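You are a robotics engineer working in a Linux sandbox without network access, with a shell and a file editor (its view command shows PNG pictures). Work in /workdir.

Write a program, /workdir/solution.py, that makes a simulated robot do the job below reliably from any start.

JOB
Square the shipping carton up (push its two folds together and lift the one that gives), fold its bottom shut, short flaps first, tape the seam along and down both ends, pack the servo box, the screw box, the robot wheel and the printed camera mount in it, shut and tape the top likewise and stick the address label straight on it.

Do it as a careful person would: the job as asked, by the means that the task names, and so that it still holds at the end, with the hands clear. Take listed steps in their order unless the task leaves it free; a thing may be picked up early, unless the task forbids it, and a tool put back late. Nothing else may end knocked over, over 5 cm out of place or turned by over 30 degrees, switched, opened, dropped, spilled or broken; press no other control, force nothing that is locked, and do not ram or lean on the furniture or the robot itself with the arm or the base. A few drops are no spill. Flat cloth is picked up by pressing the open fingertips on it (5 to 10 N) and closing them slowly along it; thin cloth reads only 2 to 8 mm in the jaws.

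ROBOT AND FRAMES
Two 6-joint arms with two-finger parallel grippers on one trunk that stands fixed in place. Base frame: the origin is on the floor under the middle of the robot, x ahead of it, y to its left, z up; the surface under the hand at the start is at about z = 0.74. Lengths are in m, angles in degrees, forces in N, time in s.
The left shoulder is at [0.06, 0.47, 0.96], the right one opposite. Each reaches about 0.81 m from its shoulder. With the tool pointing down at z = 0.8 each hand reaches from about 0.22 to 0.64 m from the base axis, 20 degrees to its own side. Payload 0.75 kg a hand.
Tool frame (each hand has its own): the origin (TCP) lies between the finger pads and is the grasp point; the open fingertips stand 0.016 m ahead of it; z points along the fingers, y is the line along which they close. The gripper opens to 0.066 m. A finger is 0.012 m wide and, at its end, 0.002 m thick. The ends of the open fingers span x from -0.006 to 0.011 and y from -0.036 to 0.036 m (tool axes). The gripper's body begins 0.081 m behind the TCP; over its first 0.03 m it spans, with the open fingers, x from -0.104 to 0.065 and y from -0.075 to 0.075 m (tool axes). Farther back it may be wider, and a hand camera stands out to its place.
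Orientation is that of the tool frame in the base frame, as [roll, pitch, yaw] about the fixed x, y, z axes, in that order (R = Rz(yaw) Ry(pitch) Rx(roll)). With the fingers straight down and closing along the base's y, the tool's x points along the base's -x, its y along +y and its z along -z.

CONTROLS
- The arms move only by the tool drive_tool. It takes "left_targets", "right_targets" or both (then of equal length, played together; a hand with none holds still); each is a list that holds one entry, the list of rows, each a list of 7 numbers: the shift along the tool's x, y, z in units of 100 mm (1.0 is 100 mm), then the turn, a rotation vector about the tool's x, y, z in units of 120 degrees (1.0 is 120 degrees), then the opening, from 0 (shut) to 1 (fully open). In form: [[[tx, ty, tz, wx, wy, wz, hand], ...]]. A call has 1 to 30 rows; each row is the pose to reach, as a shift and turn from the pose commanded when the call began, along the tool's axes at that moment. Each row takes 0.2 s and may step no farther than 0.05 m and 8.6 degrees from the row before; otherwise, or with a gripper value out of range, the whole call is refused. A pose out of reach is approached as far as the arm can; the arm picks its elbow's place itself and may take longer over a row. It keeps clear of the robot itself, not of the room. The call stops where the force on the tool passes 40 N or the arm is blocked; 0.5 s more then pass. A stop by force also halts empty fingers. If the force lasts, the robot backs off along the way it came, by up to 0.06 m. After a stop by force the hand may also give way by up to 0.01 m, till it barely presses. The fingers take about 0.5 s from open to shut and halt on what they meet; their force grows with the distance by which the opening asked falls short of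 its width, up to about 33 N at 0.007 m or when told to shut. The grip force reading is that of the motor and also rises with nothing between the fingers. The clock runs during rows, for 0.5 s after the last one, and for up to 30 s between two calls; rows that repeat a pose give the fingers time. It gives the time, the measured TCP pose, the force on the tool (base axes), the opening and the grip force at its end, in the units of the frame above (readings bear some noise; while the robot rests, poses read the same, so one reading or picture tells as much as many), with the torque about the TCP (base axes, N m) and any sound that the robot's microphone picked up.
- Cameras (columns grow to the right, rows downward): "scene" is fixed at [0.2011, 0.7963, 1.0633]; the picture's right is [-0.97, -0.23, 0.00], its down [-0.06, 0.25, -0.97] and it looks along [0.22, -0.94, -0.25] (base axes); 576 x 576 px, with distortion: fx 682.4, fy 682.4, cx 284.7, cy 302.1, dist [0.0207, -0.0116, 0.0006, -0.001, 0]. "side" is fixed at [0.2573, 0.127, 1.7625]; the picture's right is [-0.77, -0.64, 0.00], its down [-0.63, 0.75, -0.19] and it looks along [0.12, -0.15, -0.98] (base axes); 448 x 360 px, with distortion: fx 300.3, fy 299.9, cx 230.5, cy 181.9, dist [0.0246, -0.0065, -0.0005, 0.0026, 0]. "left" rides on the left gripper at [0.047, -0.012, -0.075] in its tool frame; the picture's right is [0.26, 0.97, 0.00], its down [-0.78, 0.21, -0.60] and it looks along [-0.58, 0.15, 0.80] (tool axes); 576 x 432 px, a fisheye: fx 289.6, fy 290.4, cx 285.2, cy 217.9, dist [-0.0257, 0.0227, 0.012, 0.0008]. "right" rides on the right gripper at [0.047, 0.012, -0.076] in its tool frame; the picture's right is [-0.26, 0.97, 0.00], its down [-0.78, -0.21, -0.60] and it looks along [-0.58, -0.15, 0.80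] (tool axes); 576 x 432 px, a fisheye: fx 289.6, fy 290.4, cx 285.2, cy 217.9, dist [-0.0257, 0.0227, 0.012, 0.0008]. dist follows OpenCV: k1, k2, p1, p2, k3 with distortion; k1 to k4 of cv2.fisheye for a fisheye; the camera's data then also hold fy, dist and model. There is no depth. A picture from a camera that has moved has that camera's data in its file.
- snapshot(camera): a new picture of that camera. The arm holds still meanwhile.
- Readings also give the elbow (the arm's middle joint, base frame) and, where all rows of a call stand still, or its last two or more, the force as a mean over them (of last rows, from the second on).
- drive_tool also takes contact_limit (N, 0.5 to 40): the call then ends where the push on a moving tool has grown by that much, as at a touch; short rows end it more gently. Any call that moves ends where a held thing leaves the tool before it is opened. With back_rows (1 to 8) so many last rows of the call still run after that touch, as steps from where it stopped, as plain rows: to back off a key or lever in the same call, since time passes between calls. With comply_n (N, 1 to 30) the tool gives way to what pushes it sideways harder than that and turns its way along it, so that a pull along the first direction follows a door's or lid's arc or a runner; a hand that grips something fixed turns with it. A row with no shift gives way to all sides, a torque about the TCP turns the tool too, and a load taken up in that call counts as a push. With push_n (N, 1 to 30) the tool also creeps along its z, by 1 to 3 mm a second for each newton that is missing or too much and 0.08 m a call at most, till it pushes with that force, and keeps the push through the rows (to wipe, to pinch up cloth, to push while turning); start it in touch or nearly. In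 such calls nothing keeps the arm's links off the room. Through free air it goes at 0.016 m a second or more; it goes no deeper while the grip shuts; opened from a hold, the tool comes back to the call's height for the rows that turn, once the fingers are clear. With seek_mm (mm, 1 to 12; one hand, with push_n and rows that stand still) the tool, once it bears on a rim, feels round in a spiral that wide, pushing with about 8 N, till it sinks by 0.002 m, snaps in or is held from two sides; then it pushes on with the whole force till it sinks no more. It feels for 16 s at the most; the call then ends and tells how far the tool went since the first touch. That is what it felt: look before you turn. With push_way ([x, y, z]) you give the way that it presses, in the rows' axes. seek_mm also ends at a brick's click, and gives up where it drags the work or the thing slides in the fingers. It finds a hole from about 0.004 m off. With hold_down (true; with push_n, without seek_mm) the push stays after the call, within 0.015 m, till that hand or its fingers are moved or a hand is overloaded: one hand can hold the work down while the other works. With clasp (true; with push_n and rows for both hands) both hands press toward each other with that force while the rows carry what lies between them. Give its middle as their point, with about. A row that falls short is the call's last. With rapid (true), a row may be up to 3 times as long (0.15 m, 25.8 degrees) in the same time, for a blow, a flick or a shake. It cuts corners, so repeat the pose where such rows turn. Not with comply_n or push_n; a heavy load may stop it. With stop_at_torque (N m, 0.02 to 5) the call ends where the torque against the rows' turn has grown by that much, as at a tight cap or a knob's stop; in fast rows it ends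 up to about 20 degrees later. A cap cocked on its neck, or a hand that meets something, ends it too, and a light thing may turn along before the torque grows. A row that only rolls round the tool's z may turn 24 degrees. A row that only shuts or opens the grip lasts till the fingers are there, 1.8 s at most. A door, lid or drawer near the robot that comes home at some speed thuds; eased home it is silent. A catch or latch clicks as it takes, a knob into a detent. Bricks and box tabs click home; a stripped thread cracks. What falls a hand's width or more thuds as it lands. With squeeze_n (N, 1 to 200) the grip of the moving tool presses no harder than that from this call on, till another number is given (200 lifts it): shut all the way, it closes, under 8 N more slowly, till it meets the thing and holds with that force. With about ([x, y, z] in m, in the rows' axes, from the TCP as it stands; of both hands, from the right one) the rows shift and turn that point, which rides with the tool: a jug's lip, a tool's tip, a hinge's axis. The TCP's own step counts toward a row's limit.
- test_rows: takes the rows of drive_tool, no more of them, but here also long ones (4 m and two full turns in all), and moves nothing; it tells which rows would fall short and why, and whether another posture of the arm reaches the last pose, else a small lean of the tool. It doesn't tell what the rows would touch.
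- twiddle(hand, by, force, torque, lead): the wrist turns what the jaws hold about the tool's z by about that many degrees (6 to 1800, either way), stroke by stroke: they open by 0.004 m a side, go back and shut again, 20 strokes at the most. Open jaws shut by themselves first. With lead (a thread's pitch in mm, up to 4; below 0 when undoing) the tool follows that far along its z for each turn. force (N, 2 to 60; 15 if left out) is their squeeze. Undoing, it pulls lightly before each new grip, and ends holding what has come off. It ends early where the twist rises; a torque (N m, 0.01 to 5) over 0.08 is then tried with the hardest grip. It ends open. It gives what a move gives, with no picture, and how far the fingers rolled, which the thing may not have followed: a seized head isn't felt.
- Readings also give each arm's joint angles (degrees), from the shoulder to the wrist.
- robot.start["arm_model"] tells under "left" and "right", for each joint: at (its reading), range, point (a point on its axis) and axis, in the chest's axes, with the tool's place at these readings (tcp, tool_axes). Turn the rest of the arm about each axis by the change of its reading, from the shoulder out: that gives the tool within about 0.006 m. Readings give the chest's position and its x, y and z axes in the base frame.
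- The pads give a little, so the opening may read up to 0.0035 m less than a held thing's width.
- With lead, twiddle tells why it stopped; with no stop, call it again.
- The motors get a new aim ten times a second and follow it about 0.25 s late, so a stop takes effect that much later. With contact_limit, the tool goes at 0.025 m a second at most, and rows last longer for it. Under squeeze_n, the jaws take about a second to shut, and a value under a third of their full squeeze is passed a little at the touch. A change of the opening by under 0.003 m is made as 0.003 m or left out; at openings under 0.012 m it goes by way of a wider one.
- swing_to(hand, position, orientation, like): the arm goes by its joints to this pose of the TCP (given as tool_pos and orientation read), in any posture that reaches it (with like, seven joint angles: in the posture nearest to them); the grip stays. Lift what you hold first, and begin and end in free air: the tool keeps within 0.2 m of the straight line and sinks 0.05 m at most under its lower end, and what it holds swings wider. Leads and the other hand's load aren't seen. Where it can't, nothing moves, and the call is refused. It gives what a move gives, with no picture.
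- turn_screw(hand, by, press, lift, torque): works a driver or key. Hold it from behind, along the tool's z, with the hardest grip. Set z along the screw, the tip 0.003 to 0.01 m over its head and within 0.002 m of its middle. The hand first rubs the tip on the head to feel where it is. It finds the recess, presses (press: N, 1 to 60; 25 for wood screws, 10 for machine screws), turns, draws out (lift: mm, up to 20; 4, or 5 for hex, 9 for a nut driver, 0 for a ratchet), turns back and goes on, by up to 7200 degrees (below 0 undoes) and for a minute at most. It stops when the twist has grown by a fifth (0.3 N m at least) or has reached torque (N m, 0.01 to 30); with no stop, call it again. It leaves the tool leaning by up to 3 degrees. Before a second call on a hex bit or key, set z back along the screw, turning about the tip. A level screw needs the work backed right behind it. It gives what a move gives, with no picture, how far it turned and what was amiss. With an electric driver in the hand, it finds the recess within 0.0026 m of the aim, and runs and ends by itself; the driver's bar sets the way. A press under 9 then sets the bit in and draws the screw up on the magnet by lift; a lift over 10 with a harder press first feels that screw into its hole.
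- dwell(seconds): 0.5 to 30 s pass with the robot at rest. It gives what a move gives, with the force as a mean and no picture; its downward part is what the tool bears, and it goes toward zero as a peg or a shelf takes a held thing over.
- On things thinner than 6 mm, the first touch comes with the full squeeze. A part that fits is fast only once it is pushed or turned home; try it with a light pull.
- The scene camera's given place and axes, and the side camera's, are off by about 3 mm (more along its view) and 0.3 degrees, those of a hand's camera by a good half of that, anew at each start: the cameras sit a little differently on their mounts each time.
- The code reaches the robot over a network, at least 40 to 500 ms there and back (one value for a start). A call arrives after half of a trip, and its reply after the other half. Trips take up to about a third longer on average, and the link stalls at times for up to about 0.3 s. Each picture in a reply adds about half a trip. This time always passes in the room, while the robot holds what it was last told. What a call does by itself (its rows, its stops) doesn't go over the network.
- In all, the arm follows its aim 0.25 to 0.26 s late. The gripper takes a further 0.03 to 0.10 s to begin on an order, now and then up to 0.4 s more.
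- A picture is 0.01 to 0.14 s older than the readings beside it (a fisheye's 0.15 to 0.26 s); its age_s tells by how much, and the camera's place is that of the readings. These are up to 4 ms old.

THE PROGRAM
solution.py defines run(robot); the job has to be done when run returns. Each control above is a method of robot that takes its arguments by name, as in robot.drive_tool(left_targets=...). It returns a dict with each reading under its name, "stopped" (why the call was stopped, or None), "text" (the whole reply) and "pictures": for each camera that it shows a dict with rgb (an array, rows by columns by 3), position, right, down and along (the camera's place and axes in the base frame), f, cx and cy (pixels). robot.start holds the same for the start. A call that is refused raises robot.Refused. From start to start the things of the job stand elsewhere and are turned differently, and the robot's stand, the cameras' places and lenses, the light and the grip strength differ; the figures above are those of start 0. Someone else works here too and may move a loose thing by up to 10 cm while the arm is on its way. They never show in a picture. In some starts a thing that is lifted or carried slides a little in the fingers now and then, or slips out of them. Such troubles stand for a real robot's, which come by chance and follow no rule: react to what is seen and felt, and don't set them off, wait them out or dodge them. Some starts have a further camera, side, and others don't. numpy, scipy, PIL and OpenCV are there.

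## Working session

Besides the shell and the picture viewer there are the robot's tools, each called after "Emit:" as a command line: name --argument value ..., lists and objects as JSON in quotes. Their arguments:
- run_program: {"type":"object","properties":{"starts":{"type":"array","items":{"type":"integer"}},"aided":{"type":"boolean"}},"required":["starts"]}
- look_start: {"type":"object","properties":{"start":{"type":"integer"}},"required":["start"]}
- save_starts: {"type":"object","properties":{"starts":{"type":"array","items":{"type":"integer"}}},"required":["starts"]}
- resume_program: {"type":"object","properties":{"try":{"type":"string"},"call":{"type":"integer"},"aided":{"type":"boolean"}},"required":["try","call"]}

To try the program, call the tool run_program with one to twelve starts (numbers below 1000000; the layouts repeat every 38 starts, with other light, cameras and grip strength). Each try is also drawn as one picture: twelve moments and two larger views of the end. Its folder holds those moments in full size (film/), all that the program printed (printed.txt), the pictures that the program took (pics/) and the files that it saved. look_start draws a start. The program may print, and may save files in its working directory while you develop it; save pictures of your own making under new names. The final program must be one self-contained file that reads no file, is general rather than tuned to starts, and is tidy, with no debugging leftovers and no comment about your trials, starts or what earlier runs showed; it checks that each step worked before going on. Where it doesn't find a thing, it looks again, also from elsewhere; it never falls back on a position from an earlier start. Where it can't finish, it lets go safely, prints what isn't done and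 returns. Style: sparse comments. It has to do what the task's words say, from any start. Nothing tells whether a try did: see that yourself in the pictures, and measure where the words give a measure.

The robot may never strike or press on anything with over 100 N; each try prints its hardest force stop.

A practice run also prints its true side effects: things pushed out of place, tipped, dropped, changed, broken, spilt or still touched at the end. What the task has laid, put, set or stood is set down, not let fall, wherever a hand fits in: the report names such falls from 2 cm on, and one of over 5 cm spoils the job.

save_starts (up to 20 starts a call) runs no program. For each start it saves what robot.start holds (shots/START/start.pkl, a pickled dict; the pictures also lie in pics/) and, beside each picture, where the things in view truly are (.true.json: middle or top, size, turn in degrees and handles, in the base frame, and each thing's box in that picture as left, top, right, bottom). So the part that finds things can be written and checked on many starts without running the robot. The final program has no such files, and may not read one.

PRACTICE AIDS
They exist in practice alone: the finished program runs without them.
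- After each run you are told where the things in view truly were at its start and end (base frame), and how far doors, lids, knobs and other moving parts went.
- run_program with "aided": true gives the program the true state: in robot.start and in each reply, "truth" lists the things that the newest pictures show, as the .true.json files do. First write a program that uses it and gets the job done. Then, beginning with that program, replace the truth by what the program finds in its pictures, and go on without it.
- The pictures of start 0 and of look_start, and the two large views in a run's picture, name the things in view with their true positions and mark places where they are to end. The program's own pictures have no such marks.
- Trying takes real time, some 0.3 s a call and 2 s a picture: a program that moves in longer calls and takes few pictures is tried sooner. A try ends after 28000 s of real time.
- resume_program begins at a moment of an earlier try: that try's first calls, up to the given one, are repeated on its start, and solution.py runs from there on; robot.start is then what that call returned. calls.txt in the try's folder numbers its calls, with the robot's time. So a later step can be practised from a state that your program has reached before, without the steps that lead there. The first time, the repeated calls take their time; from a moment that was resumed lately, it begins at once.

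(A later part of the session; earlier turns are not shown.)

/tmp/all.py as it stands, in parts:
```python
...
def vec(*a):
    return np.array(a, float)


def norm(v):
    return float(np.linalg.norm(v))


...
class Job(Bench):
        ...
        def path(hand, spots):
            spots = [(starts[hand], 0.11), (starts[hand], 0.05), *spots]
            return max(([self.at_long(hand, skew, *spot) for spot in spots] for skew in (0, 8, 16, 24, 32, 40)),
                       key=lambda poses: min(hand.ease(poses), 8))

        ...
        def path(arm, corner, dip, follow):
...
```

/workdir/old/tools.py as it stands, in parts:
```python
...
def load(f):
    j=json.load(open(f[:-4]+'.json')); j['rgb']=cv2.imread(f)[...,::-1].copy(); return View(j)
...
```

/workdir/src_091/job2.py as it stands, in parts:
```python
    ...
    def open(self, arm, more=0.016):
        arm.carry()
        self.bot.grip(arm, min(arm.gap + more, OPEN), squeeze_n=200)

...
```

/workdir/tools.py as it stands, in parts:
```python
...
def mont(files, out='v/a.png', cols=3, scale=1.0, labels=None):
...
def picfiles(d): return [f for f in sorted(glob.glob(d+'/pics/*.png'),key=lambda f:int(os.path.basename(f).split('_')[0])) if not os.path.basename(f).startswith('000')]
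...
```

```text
truly, parts that move: shipping carton left bottom flap turns from 90 (shut) to 0 (open) degrees: 0 at the start, 0 to 155 on the way, 89.7 at the end; shipping carton front bottom flap turns from 90 (shut) to 0 (open) degrees: 0 at the start, -2.6 to 90.4 on the way, 90 at the end; shipping carton left wall turns from 90 (shut) to 0 (open) degrees: 2 at the start, 2 to 135 on the way, 92 at the end; shipping carton back bottom flap turns from 90 (shut) to 0 (open) degrees: 0 at the start, -12.1 to 90.4 on the way, 90 at the end; shipping carton back wall turns from 90 (shut) to 0 (open) degrees: 178 at the start, 45 to 178 on the way, 88 at the end; shipping carton left top flap turns from 90 (shut) to 0 (open) degrees: 0 at the start, 0 to 151.2 on the way, 90 at the end; shipping carton front top flap turns from 90 (shut) to 0 (open) degrees: 0 at the start, -72.9 to 90.3 on the way, 90.3 at the end; shipping carton right bottom flap turns from 90 (shut) to 0 (open) degrees: -0 at the start, -0.2 to 157.7 on the way, 89.7 at the end

start 215: the program ran to its end; ended at 1468 s after 993 calls; force stops 0; side effects: none; picture: runs/093_start215/film.png
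truly, at the start (base frame, m): shipping carton middle [0.417, -0.053, 0.742], turned -69.0 degrees; servo box middle [0.367, 0.147, 0.754], turned -54.0 degrees; shipping carton inside top [0.375, -0.069, 0.818], turned -69.0 degrees; screw box middle [0.338, 0.317, 0.756], turned 20.0 degrees; robot wheel middle [0.473, 0.188, 0.751], turned 117.0 degrees; printed camera mount middle [0.519, 0.28, 0.757], turned -62.0 degrees; address label middle [0.627, 0.164, 0.815], turned -100.0 degrees; shipping carton left bottom flap middle [0.326, -0.056, 0.748], turned to 0.0 degrees (shut 90.0, open 0.0); shipping carton front bottom flap middle [0.334, -0.085, 0.742], turned to 0.0 degrees (shut 90.0, open 0.0); shipping carton left wall middle [0.406, -0.025, 0.748], turned to 2.0 degrees (shut 90.0, open 0.0); shipping carton back bottom flap middle [0.388, -0.225, 0.751], turned to 0.0 degrees (shut 90.0, open 0.0); shipping carton back wall middle [0.471, -0.193, 0.751], turned to 178.0 degrees (shut 90.0, open 0.0); shipping carton right bottom flap middle [0.402, -0.252, 0.744], turned to -0.0 degrees (shut 90.0, open 0.0); shipping carton left top flap middle [0.485, 0.006, 0.748], turned to 0.0 degrees (shut 90.0, open 0.0); shipping carton front top flap middle [0.499, -0.021, 0.742], turned to 0.0 degrees (shut 90.0, open 0.0); shipping carton right wall middle [0.482, -0.221, 0.744], turned to 2.0 degrees (shut 90.0, open 0.0)
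truly, at the end (base frame, m): shipping carton middle [0.457, -0.144, 0.792], turned -99.0 degrees; servo box middle [0.34, -0.165, 0.761], turned -100.0 degrees; screw box middle [0.414, -0.153, 0.762], turned 83.0 degrees; robot wheel middle [0.422, -0.088, 0.758], turned -162.0 degrees; printed camera mount middle [0.351, -0.091, 0.765], turned -7.0 degrees; address label middle [0.346, -0.13, 0.846], turned 172.0 degrees; shipping carton right top flap middle [0.371, -0.199, 0.839], turned to 90.0 degrees (shut 90.0, open 0.0); shipping carton right wall middle [0.364, -0.237, 0.792], turned to 90.1 degrees (shut 90.0, open 0.0); shipping carton back top flap middle [0.343, -0.125, 0.843], turned to 90.3 degrees (shut 90.0, open 0.0); shipping carton front top flap middle [0.42, -0.138, 0.843], turned to 90.3 degrees (shut 90.0, open 0.0); shipping carton back wall middle [0.306, -0.119, 0.792], turned to 89.9 degrees (shut 90.0, open 0.0); shipping carton left top flap middle [0.392, -0.063, 0.839], turned to 90.7 degrees (shut 90.0, open 0.0); red tape gun middle [0.525, -0.42, 0.769], turned 31.0 degrees; shipping carton back bottom flap middle [0.343, -0.125, 0.742], turned to 90.0 degrees (shut 90.0, open 0.0); shipping carton left wall middle [0.399, -0.026, 0.792], turned to 90.1 degrees (shut 90.0, open 0.0); shipping carton left bottom flap middle [0.392, -0.063, 0.745], turned to 89.7 degrees (shut 90.0, open 0.0)
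truly, parts that move: shipping carton left bottom flap turns from 90 (shut) to 0 (open) degrees: 0 at the start, 0 to 157.2 on the way, 89.7 at the end; shipping carton front bottom flap turns from 90 (shut) to 0 (open) degrees: 0 at the start, 0 to 90.4 on the way, 90 at the end; shipping carton left wall turns from 90 (shut) to 0 (open) degrees: 2 at the start, 2 to 135 on the way, 90.1 at the end; shipping carton back bottom flap turns from 90 (shut) to 0 (open) degrees: 0 at the start, -11.2 to 90.4 on the way, 90 at the end; shipping carton back wall turns from 90 (shut) to 0 (open) degrees: 178 at the start, 45 to 178 on the way, 89.9 at the end; shipping carton right bottom flap turns from 90 (shut) to 0 (open) degrees: -0 at the start, -0.4 to 155.8 on the way, 89.7 at the end; shipping carton left top flap turns from 90 (shut) to 0 (open) degrees: 0 at the start, 0 to 153.9 on the way, 90.7 at the end; shipping carton front top flap turns from 90 (shut) to 0 (open) degrees: 0 at the start, -54.9 to 90.3 on the way, 90.3 at the end

start 216: the program ran to its end; ended at 1719 s after 1178 calls; force stops 0; side effects: none; picture: runs/093_start216/film.png
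truly, at the start (base frame, m): shipping carton middle [0.515, -0.125, 0.742], turned -90.0 degrees; servo box middle [0.53, 0.048, 0.754], turned -53.0 degrees; shipping carton inside top [0.47, -0.125, 0.818], turned -90.0 degrees; screw box middle [0.545, 0.247, 0.756], turned -133.0 degrees; robot wheel middle [0.414, 0.253, 0.751], turned 141.0 degrees; printed camera mount middle [0.452, 0.038, 0.757], turned 105.0 degrees; address label middle [0.64, 0.1, 0.815], turned -90.0 degrees; shipping carton left bottom flap middle [0.43, -0.095, 0.748], turned to 0.0 degrees (shut 90.0, open 0.0); shipping carton front bottom flap middle [0.426, -0.125, 0.742], turned to 0.0 degrees (shut 90.0, open 0.0); shipping carton back bottom flap middle [0.426, -0.275, 0.751], turned to 0.0 degrees (shut 90.0, open 0.0); shipping carton left wall middle [0.515, -0.095, 0.748], turned to 2.0 degrees (shut 90.0, open 0.0); shipping carton right bottom flap middle [0.43, -0.305, 0.744], turned to -0.0 degrees (shut 90.0, open 0.0); shipping carton back wall middle [0.515, -0.275, 0.751], turned to 178.0 degrees (shut 90.0, open 0.0); shipping carton left top flap middle [0.6, -0.095, 0.748], turned to 0.0 degrees (shut 90.0, open 0.0); shipping carton front top flap middle [0.604, -0.125, 0.742], turned to 0.0 degrees (shut 90.0, open 0.0); shipping carton back top flap middle [0.604, -0.275, 0.751], turned to 0.0 degrees (shut 90.0, open 0.0)
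truly, at the end (base frame, m): shipping carton middle [0.471, -0.147, 0.792], turned -95.0 degrees; servo box middle [0.36, -0.158, 0.76], turned 88.0 degrees; shipping carton inside top [0.395, -0.14, 0.748], turned -95.0 degrees; screw box middle [0.43, -0.155, 0.762], turned -96.0 degrees; robot wheel middle [0.435, -0.094, 0.758], turned -174.0 degrees; printed camera mount middle [0.364, -0.1, 0.765], turned -4.0 degrees; address label middle [0.362, -0.144, 0.845], turned 172.0 degrees; shipping carton right top flap middle [0.387, -0.211, 0.839], turned to 90.0 degrees (shut 90.0, open 0.0); shipping carton right wall middle [0.385, -0.249, 0.792], turned to 87.4 degrees (shut 90.0, open 0.0); shipping carton back top flap middle [0.356, -0.143, 0.843], turned to 90.3 degrees (shut 90.0, open 0.0); shipping carton front top flap middle [0.433, -0.143, 0.843], turned to 90.3 degrees (shut 90.0, open 0.0); shipping carton back wall middle [0.318, -0.139, 0.792], turned to 92.6 degrees (shut 90.0, open 0.0); shipping carton left top flap middle [0.402, -0.075, 0.839], turned to 90.0 degrees (shut 90.0, open 0.0); shipping carton back bottom flap middle [0.356, -0.143, 0.742], turned to 90.0 degrees (shut 90.0, open 0.0); shipping carton front bottom flap middle [0.433, -0.143, 0.742], turned to 90.0 degrees (shut 90.0, open 0.0); red tape gun middle [0.552, -0.519, 0.769], turned 11.0 degrees
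truly, parts that move: shipping carton left bottom flap turns from 90 (shut) to 0 (open) degrees: 0 at the start, 0 to 156.8 on the way, 89.7 at the end; shipping carton front bottom flap turns from 90 (shut) to 0 (open) degrees: 0 at the start, 0 to 90.5 on the way, 90 at the end; shipping carton back bottom flap turns from 90 (shut) to 0 (open) degrees: 0 at the start, -8.3 to 90.4 on the way, 90 at the end; shipping carton left wall turns from 90 (shut) to 0 (open) degrees: 2 at the start, 2 to 135 on the way, 87.4 at the end; shipping carton right bottom flap turns from 90 (shut) to 0 (open) degrees: -0 at the start, -0.7 to 155.4 on the way, 89.7 at the end; shipping carton back wall turns from 90 (shut) to 0 (open) degrees: 178 at the start, 45 to 178 on the way, 92.6 at the end; shipping carton left top flap turns from 90 (shut) to 0 (open) degrees: 0 at the start, -2.2 to 153 on the way, 90 at the end; shipping carton front top flap turns from 90 (shut) to 0 (open) degrees: 0 at the start, -71.1 to 90.3 on the way, 90.3 at the end

start 217: the program ran to its end; ended at 1940 s after 1058 calls; force stops 0; side effects: none; picture: runs/093_start217/film.png
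truly, at the start (base frame, m): shipping carton middle [0.397, -0.148, 0.742], turned -106.0 degrees; servo box middle [0.309, 0.076, 0.754], turned -131.0 degrees; shipping carton inside top [0.354, -0.136, 0.818], turned -106.0 degrees; screw box middle [0.304, 0.184, 0.756], turned -77.0 degrees; robot wheel middle [0.447, 0.089, 0.751], turned -56.0 degrees; printed camera mount middle [0.387, 0.185, 0.757], turned 148.0 degrees; address label middle [0.557, 0.07, 0.815], turned -73.0 degrees; shipping carton back wall middle [0.355, -0.292, 0.751], turned to 178.0 degrees (shut 90.0, open 0.0); shipping carton back bottom flap middle [0.27, -0.267, 0.751], turned to 0.0 degrees (shut 90.0, open 0.0); shipping carton left bottom flap middle [0.324, -0.096, 0.748], turned to 0.0 degrees (shut 90.0, open 0.0); shipping carton back top flap middle [0.44, -0.317, 0.751], turned to 0.0 degrees (shut 90.0, open 0.0); shipping carton left wall middle [0.406, -0.119, 0.748], turned to 2.0 degrees (shut 90.0, open 0.0); shipping carton right bottom flap middle [0.265, -0.297, 0.744], turned to -0.0 degrees (shut 90.0, open 0.0); shipping carton front bottom flap middle [0.312, -0.123, 0.742], turned to 0.0 degrees (shut 90.0, open 0.0); label feeder middle [0.582, 0.077, 0.777], turned -73.0 degrees; shipping carton front top flap middle [0.482, -0.173, 0.742], turned to 0.0 degrees (shut 90.0, open 0.0)
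truly, at the end (base frame, m): shipping carton middle [0.433, -0.138, 0.792], turned -92.0 degrees; servo box middle [0.321, -0.152, 0.76], turned -93.0 degrees; shipping carton inside top [0.357, -0.135, 0.748], turned -92.0 degrees; screw box middle [0.395, -0.153, 0.762], turned 87.0 degrees; robot wheel middle [0.394, -0.095, 0.758], turned 91.0 degrees; printed camera mount middle [0.324, -0.099, 0.765], turned 176.0 degrees; address label middle [0.326, -0.133, 0.845], turned 179.0 degrees; shipping carton right top flap middle [0.355, -0.203, 0.839], turned to 90.0 degrees (shut 90.0, open 0.0); shipping carton right wall middle [0.353, -0.241, 0.792], turned to 90.8 degrees (shut 90.0, open 0.0); shipping carton back top flap middle [0.318, -0.132, 0.843], turned to 90.3 degrees (shut 90.0, open 0.0); shipping carton front top flap middle [0.395, -0.137, 0.843], turned to 90.3 degrees (shut 90.0, open 0.0); shipping carton back wall middle [0.28, -0.131, 0.792], turned to 89.2 degrees (shut 90.0, open 0.0); shipping carton left top flap middle [0.358, -0.066, 0.839], turned to 90.0 degrees (shut 90.0, open 0.0); shipping carton back bottom flap middle [0.318, -0.132, 0.742], turned to 90.0 degrees (shut 90.0, open 0.0); shipping carton front bottom flap middle [0.395, -0.137, 0.742], turned to 90.0 degrees (shut 90.0, open 0.0); red tape gun middle [0.503, -0.551, 0.769], turned 7.0 degrees
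truly, parts that move: shipping carton back wall turns from 90 (shut) to 0 (open) degrees: 178 at the start, 45 to 178 on the way, 89.2 at the end; shipping carton back bottom flap turns from 90 (shut) to 0 (open) degrees: 0 at the start, -9.3 to 90.3 on the way, 90 at the end; shipping carton left bottom flap turns from 90 (shut) to 0 (open) degrees: 0 at the start, 0 to 148.3 on the way, 89.7 at the end; shipping carton back top flap turns from 90 (shut) to 0 (open) degrees: 0 at the start, -45.1 to 90.3 on the way, 90.3 at the end; shipping carton left wall turns from 90 (shut) to 0 (open) degrees: 2 at the start, 2 to 135 on the way, 90.8 at the end; shipping carton right bottom flap turns from 90 (shut) to 0 (open) degrees: -0 at the start, -0.3 to 157.9 on the way, 89.7 at the end; shipping carton front bottom flap turns from 90 (shut) to 0 (open) degrees: 0 at the start, 0 to 90.3 on the way, 90 at the end; shipping carton front top flap turns from 90 (shut) to 0 (open) degrees: 0 at the start, -55 to 90.3 on the way, 90.3 at the end

start 218: the program ran to its end; ended at 379 s after 269 calls; force stops 0; side effects: none; picture: runs/093_start218/film.png
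truly, at the start (base frame, m): servo box middle [0.352, 0.21, 0.754], turned 108.0 degrees; shipping carton inside top [0.449, -0.229, 0.818], turned -81.0 degrees; screw box middle [0.467, 0.227, 0.756], turned -164.0 degrees; robot wheel middle [0.512, -0.061, 0.751], turned -104.0 degrees; printed camera mount middle [0.406, -0.01, 0.757], turned -66.0 degrees; address label middle [0.557, 0.072, 0.815], turned -63.0 degrees; shipping carton left bottom flap middle [0.404, -0.206, 0.748], turned to 0.0 degrees (shut 90.0, open 0.0); shipping carton front bottom flap middle [0.405, -0.236, 0.742], turned to 0.0 degrees (shut 90.0, open 0.0); shipping carton left wall middle [0.488, -0.192, 0.748], turned to 2.0 degrees (shut 90.0, open 0.0); shipping carton back bottom flap middle [0.43, -0.384, 0.751], turned to 0.0 degrees (shut 90.0, open 0.0); shipping carton left top flap middle [0.572, -0.178, 0.748], turned to 0.0 degrees (shut 90.0, open 0.0); shipping carton front top flap middle [0.581, -0.207, 0.742], turned to 0.0 degrees (shut 90.0, open 0.0); shipping carton right bottom flap middle [0.438, -0.413, 0.744], turned to -0.0 degrees (shut 90.0, open 0.0); shipping carton back wall middle [0.517, -0.369, 0.751], turned to 178.0 degrees (shut 90.0, open 0.0); label feeder middle [0.581, 0.084, 0.777], turned -63.0 degrees; shipping carton right wall middle [0.522, -0.399, 0.744], turned to 2.0 degrees (shut 90.0, open 0.0)
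truly, at the end (base frame, m): shipping carton middle [0.462, -0.175, 0.742], turned -103.0 degrees; servo box middle [0.352, 0.21, 0.754], turned 108.0 degrees; shipping carton inside top [0.419, -0.165, 0.818], turned -103.0 degrees; screw box middle [0.466, 0.227, 0.756], turned -166.0 degrees; robot wheel middle [0.575, 0.236, 0.751], turned -104.0 degrees; printed camera mount middle [0.45, 0.14, 0.757], turned -178.0 degrees; address label middle [0.557, 0.072, 0.815], turned -63.0 degrees; shipping carton back bottom flap middle [0.366, -0.199, 0.889], turned to 0.2 degrees (shut 90.0, open 0.0); shipping carton right bottom flap middle [0.351, -0.282, 0.815], turned to 0.0 degrees (shut 90.0, open 0.0); shipping carton back wall middle [0.452, -0.218, 0.889], turned to 107.4 degrees (shut 90.0, open 0.0); shipping carton right wall middle [0.434, -0.301, 0.815], turned to 72.6 degrees (shut 90.0, open 0.0); shipping carton back top flap middle [0.539, -0.238, 0.889], turned to 0.1 degrees (shut 90.0, open 0.0); shipping carton right top flap middle [0.517, -0.319, 0.815], turned to -0.0 degrees (shut 90.0, open 0.0); shipping carton front bottom flap middle [0.375, -0.155, 0.742], turned to 0.2 degrees (shut 90.0, open 0.0); shipping carton left bottom flap middle [0.398, -0.074, 0.816], turned to 0.3 degrees (shut 90.0, open 0.0); shipping carton left wall middle [0.48, -0.092, 0.816], turned to 72.6 degrees (shut 90.0, open 0.0)
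truly, parts that move: shipping carton left bottom flap turns from 90 (shut) to 0 (open) degrees: 0 at the start, 0 to 0.4 on the way, 0.3 at the end; shipping carton front bottom flap turns from 90 (shut) to 0 (open) degrees: 0 at the start, 0 to 0.2 on the way, 0.2 at the end; shipping carton left wall turns from 90 (shut) to 0 (open) degrees: 2 at the start, 2 to 135 on the way, 72.6 at the end; shipping carton back bottom flap turns from 90 (shut) to 0 (open) degrees: 0 at the start, 0 to 0.2 on the way, 0.2 at the end; shipping carton left top flap turns from 90 (shut) to 0 (open) degrees: 0 at the start, 0 to 0 on the way, -0 at the end; shipping carton front top flap turns from 90 (shut) to 0 (open) degrees: 0 at the start, 0 to 0 on the way, 0 at the end; shipping carton right bottom flap turns from 90 (shut) to 0 (open) degrees: -0 at the start, -0 to -0 on the way, 0 at the end; shipping carton back wall turns from 90 (shut) to 0 (open) degrees: 178 at the start, 45 to 178 on the way, 107.4 at the end
Not done: squaring the carton up, standing it bottom up, folding the bottom, taping the bottom, laying it over, standing it upright, packing the servo box, packing the screw box, packing the robot wheel, packing the camera mount, folding the top, taping the top, sticking the label on, putting the label feeder back (the left hand cannot reach [ 0.49 -0.05  0.77])

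start 219: the program ran to its end; ended at 1653 s after 1268 calls; force stops 0; side effects: none; picture: runs/093_start219/film.png
truly, at the start (base frame, m): shipping carton middle [0.525, -0.13, 0.742], turned -95.0 degrees; servo box middle [0.338, 0.002, 0.754], turned -65.0 degrees; shipping carton inside top [0.48, -0.126, 0.818], turned -95.0 degrees; screw box middle [0.338, 0.174, 0.756], turned -71.0 degrees; robot wheel middle [0.467, 0.047, 0.751], turned -75.0 degrees; printed camera mount middle [0.531, 0.23, 0.757], turned 23.0 degrees; address label middle [0.591, 0.093, 0.815], turned -108.0 degrees; shipping carton left bottom flap middle [0.443, -0.092, 0.748], turned to 0.0 degrees (shut 90.0, open 0.0); shipping carton front bottom flap middle [0.436, -0.122, 0.742], turned to 0.0 degrees (shut 90.0, open 0.0); shipping carton back bottom flap middle [0.422, -0.271, 0.751], turned to 0.0 degrees (shut 90.0, open 0.0); shipping carton right bottom flap middle [0.424, -0.302, 0.744], turned to -0.0 degrees (shut 90.0, open 0.0); shipping carton left wall middle [0.528, -0.1, 0.748], turned to 2.0 degrees (shut 90.0, open 0.0); shipping carton back wall middle [0.511, -0.28, 0.751], turned to 178.0 degrees (shut 90.0, open 0.0); label feeder middle [0.616, 0.085, 0.777], turned -108.0 degrees; shipping carton left top flap middle [0.612, -0.108, 0.748], turned to 0.0 degrees (shut 90.0, open 0.0); shipping carton front top flap middle [0.613, -0.139, 0.742], turned to 0.0 degrees (shut 90.0, open 0.0)
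truly, at the end (base frame, m): shipping carton middle [0.461, -0.159, 0.866], turned 87.0 degrees; servo box middle [0.408, 0.257, 0.754], turned 179.0 degrees; shipping carton inside top [0.384, -0.155, 0.911], turned 87.0 degrees; screw box middle [0.338, 0.174, 0.756], turned -71.0 degrees; robot wheel middle [0.494, 0.157, 0.751], turned -76.0 degrees; printed camera mount middle [0.531, 0.23, 0.757], turned 23.0 degrees; address label middle [0.591, 0.093, 0.815], turned -108.0 degrees; shipping carton left bottom flap middle [0.381, -0.222, 0.913], turned to 90.7 degrees (shut 90.0, open 0.0); shipping carton left wall middle [0.378, -0.26, 0.866], turned to 89.1 degrees (shut 90.0, open 0.0); shipping carton back bottom flap middle [0.346, -0.15, 0.917], turned to 90.4 degrees (shut 90.0, open 0.0); shipping carton front bottom flap middle [0.423, -0.157, 0.917], turned to 90.3 degrees (shut 90.0, open 0.0); shipping carton back wall middle [0.308, -0.148, 0.866], turned to 90.9 degrees (shut 90.0, open 0.0); shipping carton left top flap middle [0.378, -0.26, 0.782], turned to -0.0 degrees (shut 90.0, open 0.0); shipping carton right bottom flap middle [0.387, -0.085, 0.912], turned to 92.3 degrees (shut 90.0, open 0.0); shipping carton back top flap middle [0.307, -0.148, 0.778], turned to -0.6 degrees (shut 90.0, open 0.0); shipping carton right wall middle [0.39, -0.047, 0.866], turned to 89.1 degrees (shut 90.0, open 0.0)
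truly, parts that move: shipping carton left bottom flap turns from 90 (shut) to 0 (open) degrees: 0 at the start, 0 to 152 on the way, 90.7 at the end; shipping carton front bottom flap turns from 90 (shut) to 0 (open) degrees: 0 at the start, 0 to 90.4 on the way, 90.3 at the end; shipping carton back bottom flap turns from 90 (shut) to 0 (open) degrees: 0 at the start, -4.9 to 90.4 on the way, 90.4 at the end; shipping carton right bottom flap turns from 90 (shut) to 0 (open) degrees: -0 at the start, -0.8 to 154.7 on the way, 92.3 at the end; shipping carton left wall turns from 90 (shut) to 0 (open) degrees: 2 at the start, 2 to 135 on the way, 89.1 at the end; shipping carton back wall turns from 90 (shut) to 0 (open) degrees: 178 at the start, 45 to 178 on the way, 90.9 at the end; shipping carton left top flap turns from 90 (shut) to 0 (open) degrees: 0 at the start, 0 to 0 on the way, -0 at the end; shipping carton front top flap turns from 90 (shut) to 0 (open) degrees: 0 at the start, -2 to 12 on the way, 2.1 at the end
Not done: taping the bottom, laying it over, standing it upright, packing the servo box, packing the screw box, packing the robot wheel, packing the camera mount, folding the top, taping the top, sticking the label on, putting the label feeder back (the seam could not be taped)

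start 220: the program ran to its end; ended at 2296 s after 1316 calls; force stops 0; side effects: none; picture: runs/093_start220/film.png
truly, at the start (base frame, m): shipping carton middle [0.415, -0.225, 0.742], turned -90.0 degrees; servo box middle [0.298, 0.081, 0.754], turned -162.0 degrees; shipping carton inside top [0.37, -0.225, 0.818], turned -90.0 degrees; screw box middle [0.338, 0.175, 0.756], turned -160.0 degrees; robot wheel middle [0.478, 0.144, 0.751], turned -137.0 degrees; printed camera mount middle [0.402, 0.023, 0.757], turned -103.0 degrees; address label middle [0.54, 0.0, 0.815], turned -90.0 degrees; shipping carton left wall middle [0.415, -0.195, 0.748], turned to 2.0 degrees (shut 90.0, open 0.0); shipping carton left bottom flap middle [0.33, -0.195, 0.748], turned to 0.0 degrees (shut 90.0, open 0.0); shipping carton front bottom flap middle [0.326, -0.225, 0.742], turned to 0.0 degrees (shut 90.0, open 0.0); shipping carton back wall middle [0.415, -0.375, 0.751], turned to 178.0 degrees (shut 90.0, open 0.0); shipping carton left top flap middle [0.5, -0.195, 0.748], turned to 0.0 degrees (shut 90.0, open 0.0); shipping carton front top flap middle [0.504, -0.225, 0.742], turned to 0.0 degrees (shut 90.0, open 0.0); shipping carton back bottom flap middle [0.326, -0.375, 0.751], turned to 0.0 degrees (shut 90.0, open 0.0); shipping carton back top flap middle [0.504, -0.375, 0.751], turned to 0.0 degrees (shut 90.0, open 0.0); shipping carton right wall middle [0.415, -0.405, 0.744], turned to 2.0 degrees (shut 90.0, open 0.0)
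truly, at the end (base frame, m): shipping carton middle [0.424, -0.144, 0.792], turned -95.0 degrees; servo box middle [0.308, -0.168, 0.761], turned 86.0 degrees; shipping carton inside top [0.348, -0.137, 0.748], turned -95.0 degrees; robot wheel middle [0.386, -0.09, 0.758], turned 113.0 degrees; printed camera mount middle [0.316, -0.095, 0.765], turned -3.0 degrees; address label middle [0.314, -0.13, 0.845], turned 175.0 degrees; shipping carton right top flap middle [0.342, -0.204, 0.839], turned to 90.0 degrees (shut 90.0, open 0.0); shipping carton right wall middle [0.338, -0.242, 0.792], turned to 91.1 degrees (shut 90.0, open 0.0); shipping carton back top flap middle [0.309, -0.13, 0.843], turned to 90.3 degrees (shut 90.0, open 0.0); shipping carton front top flap middle [0.386, -0.14, 0.843], turned to 90.3 degrees (shut 90.0, open 0.0); shipping carton back wall middle [0.271, -0.127, 0.792], turned to 88.9 degrees (shut 90.0, open 0.0); shipping carton left top flap middle [0.353, -0.067, 0.839], turned to 90.0 degrees (shut 90.0, open 0.0); shipping carton back bottom flap middle [0.309, -0.13, 0.742], turned to 90.0 degrees (shut 90.0, open 0.0); shipping carton front bottom flap middle [0.386, -0.14, 0.742], turned to 90.0 degrees (shut 90.0, open 0.0); red tape gun middle [0.43, -0.637, 0.769], turned 12.0 degrees; shipping carton left wall middle [0.357, -0.029, 0.792], turned to 91.1 degrees (shut 90.0, open 0.0)
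truly, parts that move: shipping carton left wall turns from 90 (shut) to 0 (open) degrees: 2 at the start, 2 to 135 on the way, 91.1 at the end; shipping carton left bottom flap turns from 90 (shut) to 0 (open) degrees: 0 at the start, 0 to 156.4 on the way, 89.7 at the end; shipping carton front bottom flap turns from 90 (shut) to 0 (open) degrees: 0 at the start, 0 to 90.4 on the way, 90 at the end; shipping carton back wall turns from 90 (shut) to 0 (open) degrees: 178 at the start, 45 to 178 on the way, 88.9 at the end; shipping carton left top flap turns from 90 (shut) to 0 (open) degrees: 0 at the start, 0 to 145.3 on the way, 90 at the end; shipping carton front top flap turns from 90 (shut) to 0 (open) degrees: 0 at the start, -74.3 to 90.3 on the way, 90.3 at the end; shipping carton back bottom flap turns from 90 (shut) to 0 (open) degrees: 0 at the start, -8 to 90.3 on the way, 90 at the end; shipping carton back top flap turns from 90 (shut) to 0 (open) degrees: 0 at the start, -65.7 to 90.3 on the way, 90.3 at the end

start 221: the program ran to its end; ended at 1801 s after 1032 calls; force stops 0; side effects: none; picture: runs/093_start221/film.png
truly, at the start (base frame, m): shipping carton middle [0.452, -0.116, 0.742], turned -67.0 degrees; servo box middle [0.33, 0.109, 0.754], turned 75.0 degrees; shipping carton inside top [0.411, -0.134, 0.818], turned -67.0 degrees; screw box middle [0.403, 0.197, 0.756], turned 163.0 degrees; robot wheel middle [0.446, 0.08, 0.751], turned 174.0 degrees; printed camera mount middle [0.508, 0.26, 0.757], turned 42.0 degrees; address label middle [0.573, 0.131, 0.815], turned -102.0 degrees; shipping carton front bottom flap middle [0.37, -0.151, 0.742], turned to 0.0 degrees (shut 90.0, open 0.0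); shipping carton left bottom flap middle [0.362, -0.122, 0.748], turned to 0.0 degrees (shut 90.0, open 0.0); shipping carton back bottom flap middle [0.43, -0.289, 0.751], turned to 0.0 degrees (shut 90.0, open 0.0); shipping carton left wall middle [0.44, -0.088, 0.748], turned to 2.0 degrees (shut 90.0, open 0.0); shipping carton back wall middle [0.511, -0.254, 0.751], turned to 178.0 degrees (shut 90.0, open 0.0); shipping carton right bottom flap middle [0.445, -0.315, 0.744], turned to -0.0 degrees (shut 90.0, open 0.0); shipping carton right wall middle [0.523, -0.282, 0.744], turned to 2.0 degrees (shut 90.0, open 0.0); shipping carton left top flap middle [0.518, -0.055, 0.748], turned to 0.0 degrees (shut 90.0, open 0.0); shipping carton front top flap middle [0.534, -0.081, 0.742], turned to 0.0 degrees (shut 90.0, open 0.0)
truly, at the end (base frame, m): shipping carton middle [0.454, -0.137, 0.792], turned -94.0 degrees; servo box middle [0.338, -0.158, 0.761], turned 87.0 degrees; shipping carton inside top [0.377, -0.132, 0.748], turned -94.0 degrees; robot wheel middle [0.412, -0.089, 0.758], turned 109.0 degrees; printed camera mount middle [0.341, -0.096, 0.765], turned 174.0 degrees; address label middle [0.345, -0.129, 0.845], turned 176.0 degrees; shipping carton right top flap middle [0.373, -0.2, 0.839], turned to 90.0 degrees (shut 90.0, open 0.0); shipping carton right wall middle [0.37, -0.238, 0.792], turned to 90.2 degrees (shut 90.0, open 0.0); shipping carton back top flap middle [0.339, -0.128, 0.843], turned to 90.3 degrees (shut 90.0, open 0.0); shipping carton front top flap middle [0.416, -0.134, 0.843], turned to 90.2 degrees (shut 90.0, open 0.0); shipping carton back wall middle [0.301, -0.126, 0.792], turned to 89.8 degrees (shut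 90.0, open 0.0); shipping carton left top flap middle [0.382, -0.063, 0.839], turned to 90.0 degrees (shut 90.0, open 0.0); shipping carton back bottom flap middle [0.339, -0.128, 0.742], turned to 90.0 degrees (shut 90.0, open 0.0); red tape gun middle [0.516, -0.482, 0.769], turned 5.0 degrees; shipping carton front bottom flap middle [0.416, -0.134, 0.742], turned to 90.0 degrees (shut 90.0, open 0.0); shipping carton left wall middle [0.385, -0.025, 0.792], turned to 90.2 degrees (shut 90.0, open 0.0)
truly, parts that move: shipping carton front bottom flap turns from 90 (shut) to 0 (open) degrees: 0 at the start, -1.2 to 90.3 on the way, 90 at the end; shipping carton left bottom flap turns from 90 (shut) to 0 (open) degrees: 0 at the start, 0 to 149.4 on the way, 89.7 at the end; shipping carton back bottom flap turns from 90 (shut) to 0 (open) degrees: 0 at the start, -10.2 to 90.3 on the way, 90 at the end; shipping carton left wall turns from 90 (shut) to 0 (open) degrees: 2 at the start, 2 to 135 on the way, 90.2 at the end; shipping carton back wall turns from 90 (shut) to 0 (open) degrees: 178 at the start, 45 to 178 on the way, 89.8 at the end; shipping carton right bottom flap turns from 90 (shut) to 0 (open) degrees: -0 at the start, -0 to 149.3 on the way, 89.7 at the end; shipping carton right wall turns from 90 (shut) to 0 (open) degrees: 2 at the start, 2 to 135 on the way, 90.2 at the end; shipping carton left top flap turns from 90 (shut) to 0 (open) degrees: 0 at the start, 0 to 146.8 on the way, 90 at the end

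start 222: the program ran to its end; ended at 1524 s after 1055 calls; force stops 0; side effects: none; picture: runs/093_start222/film.png
truly, at the start (base frame, m): shipping carton middle [0.35, -0.194, 0.742], turned -81.0 degrees; servo box middle [0.383, 0.27, 0.754], turned 132.0 degrees; shipping carton inside top [0.306, -0.201, 0.818], turned -81.0 degrees; screw box middle [0.399, 0.166, 0.756], turned -105.0 degrees; robot wheel middle [0.334, -0.019, 0.751], turned -102.0 degrees; printed camera mount middle [0.297, 0.167, 0.757], turned -136.0 degrees; address label middle [0.509, 0.107, 0.815], turned -107.0 degrees; shipping carton left wall middle [0.346, -0.164, 0.748], turned to 2.0 degrees (shut 90.0, open 0.0); label feeder middle [0.534, 0.1, 0.777], turned -107.0 degrees; shipping carton left top flap middle [0.429, -0.151, 0.748], turned to 0.0 degrees (shut 90.0, open 0.0); shipping carton front top flap middle [0.438, -0.18, 0.742], turned to 0.0 degrees (shut 90.0, open 0.0); shipping carton left bottom flap middle [0.262, -0.178, 0.748], turned to 0.0 degrees (shut 90.0, open 0.0); shipping carton front bottom flap middle [0.263, -0.208, 0.742], turned to 0.0 degrees (shut 90.0, open 0.0); shipping carton back wall middle [0.375, -0.342, 0.751], turned to 178.0 degrees (shut 90.0, open 0.0); shipping carton back top flap middle [0.462, -0.328, 0.751], turned to 0.0 degrees (shut 90.0, open 0.0); shipping carton back bottom flap middle [0.287, -0.356, 0.751], turned to 0.0 degrees (shut 90.0, open 0.0)
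truly, at the end (base frame, m): shipping carton middle [0.419, -0.149, 0.792], turned -95.0 degrees; servo box middle [0.305, -0.158, 0.76], turned 83.0 degrees; shipping carton inside top [0.343, -0.143, 0.748], turned -95.0 degrees; screw box middle [0.376, -0.163, 0.762], turned 84.0 degrees; robot wheel middle [0.381, -0.094, 0.758], turned 70.0 degrees; printed camera mount middle [0.311, -0.1, 0.765], turned 174.0 degrees; address label middle [0.314, -0.139, 0.845], turned 176.0 degrees; shipping carton right top flap middle [0.339, -0.208, 0.839], turned to 89.9 degrees (shut 90.0, open 0.0); shipping carton right wall middle [0.334, -0.246, 0.792], turned to 92.3 degrees (shut 90.0, open 0.0); shipping carton back top flap middle [0.305, -0.133, 0.843], turned to 90.2 degrees (shut 90.0, open 0.0); shipping carton front top flap middle [0.381, -0.146, 0.843], turned to 90.1 degrees (shut 90.0, open 0.0); shipping carton back wall middle [0.267, -0.13, 0.792], turned to 87.7 degrees (shut 90.0, open 0.0); shipping carton left top flap middle [0.347, -0.071, 0.839], turned to 90.0 degrees (shut 90.0, open 0.0); red tape gun middle [0.458, -0.508, 0.769], turned 20.0 degrees; shipping carton back bottom flap middle [0.305, -0.133, 0.742], turned to 90.0 degrees (shut 90.0, open 0.0); shipping carton front bottom flap middle [0.381, -0.146, 0.742], turned to 90.0 degrees (shut 90.0, open 0.0)
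truly, parts that move: shipping carton left wall turns from 90 (shut) to 0 (open) degrees: 2 at the start, 2 to 135 on the way, 92.3 at the end; shipping carton left top flap turns from 90 (shut) to 0 (open) degrees: 0 at the start, 0 to 154.5 on the way, 90 at the end; shipping carton front top flap turns from 90 (shut) to 0 (open) degrees: 0 at the start, -75.6 to 90.3 on the way, 90.1 at the end; shipping carton left bottom flap turns from 90 (shut) to 0 (open) degrees: 0 at the start, 0 to 170.1 on the way, 89.7 at the end; shipping carton front bottom flap turns from 90 (shut) to 0 (open) degrees: 0 at the start, 0 to 90.4 on the way, 90 at the end; shipping carton back wall turns from 90 (shut) to 0 (open) degrees: 178 at the start, 45 to 178 on the way, 87.7 at the end; shipping carton back top flap turns from 90 (shut) to 0 (open) degrees: 0 at the start, -47.8 to 90.3 on the way, 90.2 at the end; shipping carton back bottom flap turns from 90 (shut) to 0 (open) degrees: 0 at the start, -10.3 to 90.4 on the way, 90 at the end

start 223: the program ran to its end; ended at 1834 s after 1149 calls; force stops 0; side effects: none; picture: runs/093_start223/film.png
truly, at the start (base frame, m): shipping carton middle [0.407, -0.17, 0.742], turned -105.0 degrees; servo box middle [0.3, 0.008, 0.754], turned 66.0 degrees; shipping carton inside top [0.364, -0.158, 0.818], turned -105.0 degrees; screw box middle [0.273, 0.104, 0.756], turned -92.0 degrees; robot wheel middle [0.432, 0.025, 0.751], turned -73.0 degrees; printed camera mount middle [0.339, 0.2, 0.757], turned 101.0 degrees; address label middle [0.561, 0.156, 0.815], turned -129.0 degrees; shipping carton left wall middle [0.415, -0.141, 0.748], turned to 2.0 degrees (shut 90.0, open 0.0);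 shipping carton left bottom flap middle [0.332, -0.119, 0.748], turned to 0.0 degrees (shut 90.0, open 0.0); shipping carton front bottom flap middle [0.321, -0.147, 0.742], turned to 0.0 degrees (shut 90.0, open 0.0); shipping carton back wall middle [0.368, -0.315, 0.751], turned to 178.0 degrees (shut 90.0, open 0.0); shipping carton back bottom flap middle [0.282, -0.292, 0.751], turned to 0.0 degrees (shut 90.0, open 0.0); shipping carton left top flap middle [0.497, -0.162, 0.748], turned to 0.0 degrees (shut 90.0, open 0.0); shipping carton front top flap middle [0.493, -0.193, 0.742], turned to 0.0 degrees (shut 90.0, open 0.0); shipping carton right bottom flap middle [0.278, -0.322, 0.744], turned to -0.0 degrees (shut 90.0, open 0.0); shipping carton back top flap middle [0.454, -0.337, 0.751], turned to 0.0 degrees (shut 90.0, open 0.0)
truly, at the end (base frame, m): shipping carton middle [0.434, -0.14, 0.792], turned -93.0 degrees; servo box middle [0.324, -0.157, 0.76], turned -91.0 degrees; shipping carton inside top [0.357, -0.137, 0.748], turned -93.0 degrees; screw box middle [0.393, -0.16, 0.762], turned -90.0 degrees; robot wheel middle [0.395, -0.096, 0.758], turned 179.0 degrees; printed camera mount middle [0.324, -0.104, 0.765], turned 178.0 degrees; address label middle [0.325, -0.14, 0.845], turned 177.0 degrees; shipping carton right top flap middle [0.353, -0.208, 0.839], turned to 90.0 degrees (shut 90.0, open 0.0); shipping carton right wall middle [0.352, -0.246, 0.792], turned to 87.6 degrees (shut 90.0, open 0.0); shipping carton back top flap middle [0.319, -0.141, 0.843], turned to 90.3 degrees (shut 90.0, open 0.0); shipping carton front top flap middle [0.396, -0.138, 0.843], turned to 90.2 degrees (shut 90.0, open 0.0); shipping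 carton back wall middle [0.28, -0.139, 0.792], turned to 92.4 degrees (shut 90.0, open 0.0); shipping carton left top flap middle [0.362, -0.071, 0.839], turned to 90.0 degrees (shut 90.0, open 0.0); shipping carton back bottom flap middle [0.319, -0.141, 0.742], turned to 90.0 degrees (shut 90.0, open 0.0); shipping carton front bottom flap middle [0.396, -0.138, 0.742], turned to 90.0 degrees (shut 90.0, open 0.0); red tape gun middle [0.502, -0.541, 0.769], turned -1.0 degrees
truly, parts that move: shipping carton left wall turns from 90 (shut) to 0 (open) degrees: 2 at the start, 2 to 135 on the way, 87.6 at the end; shipping carton left bottom flap turns from 90 (shut) to 0 (open) degrees: 0 at the start, 0 to 159.6 on the way, 89.7 at the end; shipping carton front bottom flap turns from 90 (shut) to 0 (open) degrees: 0 at the start, 0 to 90.4 on the way, 90 at the end; shipping carton back wall turns from 90 (shut) to 0 (open) degrees: 178 at the start, 45 to 178 on the way, 92.4 at the end; shipping carton back bottom flap turns from 90 (shut) to 0 (open) degrees: 0 at the start, -7.8 to 90.3 on the way, 90 at the end; shipping carton left top flap turns from 90 (shut) to 0 (open) degrees: 0 at the start, -0.1 to 149.1 on the way, 90 at the end; shipping carton front top flap turns from 90 (shut) to 0 (open) degrees: 0 at the start, -56.9 to 90.3 on the way, 90.2 at the end; shipping carton right bottom flap turns from 90 (shut) to 0 (open) degrees: -0 at the start, -0.5 to 151.9 on the way, 89.7 at the end
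```

```bash
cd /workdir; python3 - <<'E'
from tools import *
d='runs/093_start219'
F=picfiles(d); J={f: json.load(open(f[:-4]+'.json')) for f in F}
pairs=[]
for a, b in zip(F, F[1:]):
    if a.endswith('left.png') and b.endswith('right.png'):
        pa, pb, ea, eb = (vec(*J[f][k]) for k in ('position', 'along') for f in (a, b))
        if 0.57 < norm((pa - pb)[:2]) < 0.66 and ea @ eb < -0.7: pairs.append((a,b))
print([os.path.basename(a) for a,b in pairs])
sel=pairs[:6]+pairs[-2:]
fs=[f for p in sel for f in p]
mont([cv2.imread(f)[0:330,90:480] for f in fs],'v/a.png',4,0.9,[os.path.basename(f) for f in fs])
E
```

```text
['307_left.png', '395_left.png', '471_left.png', '586_left.png', '663_left.png', '734_left.png', '835_left.png', '911_left.png', '1042_left.png', '1130_left.png', '1190_left.png', '1252_left.png', '1312_left.png']
```

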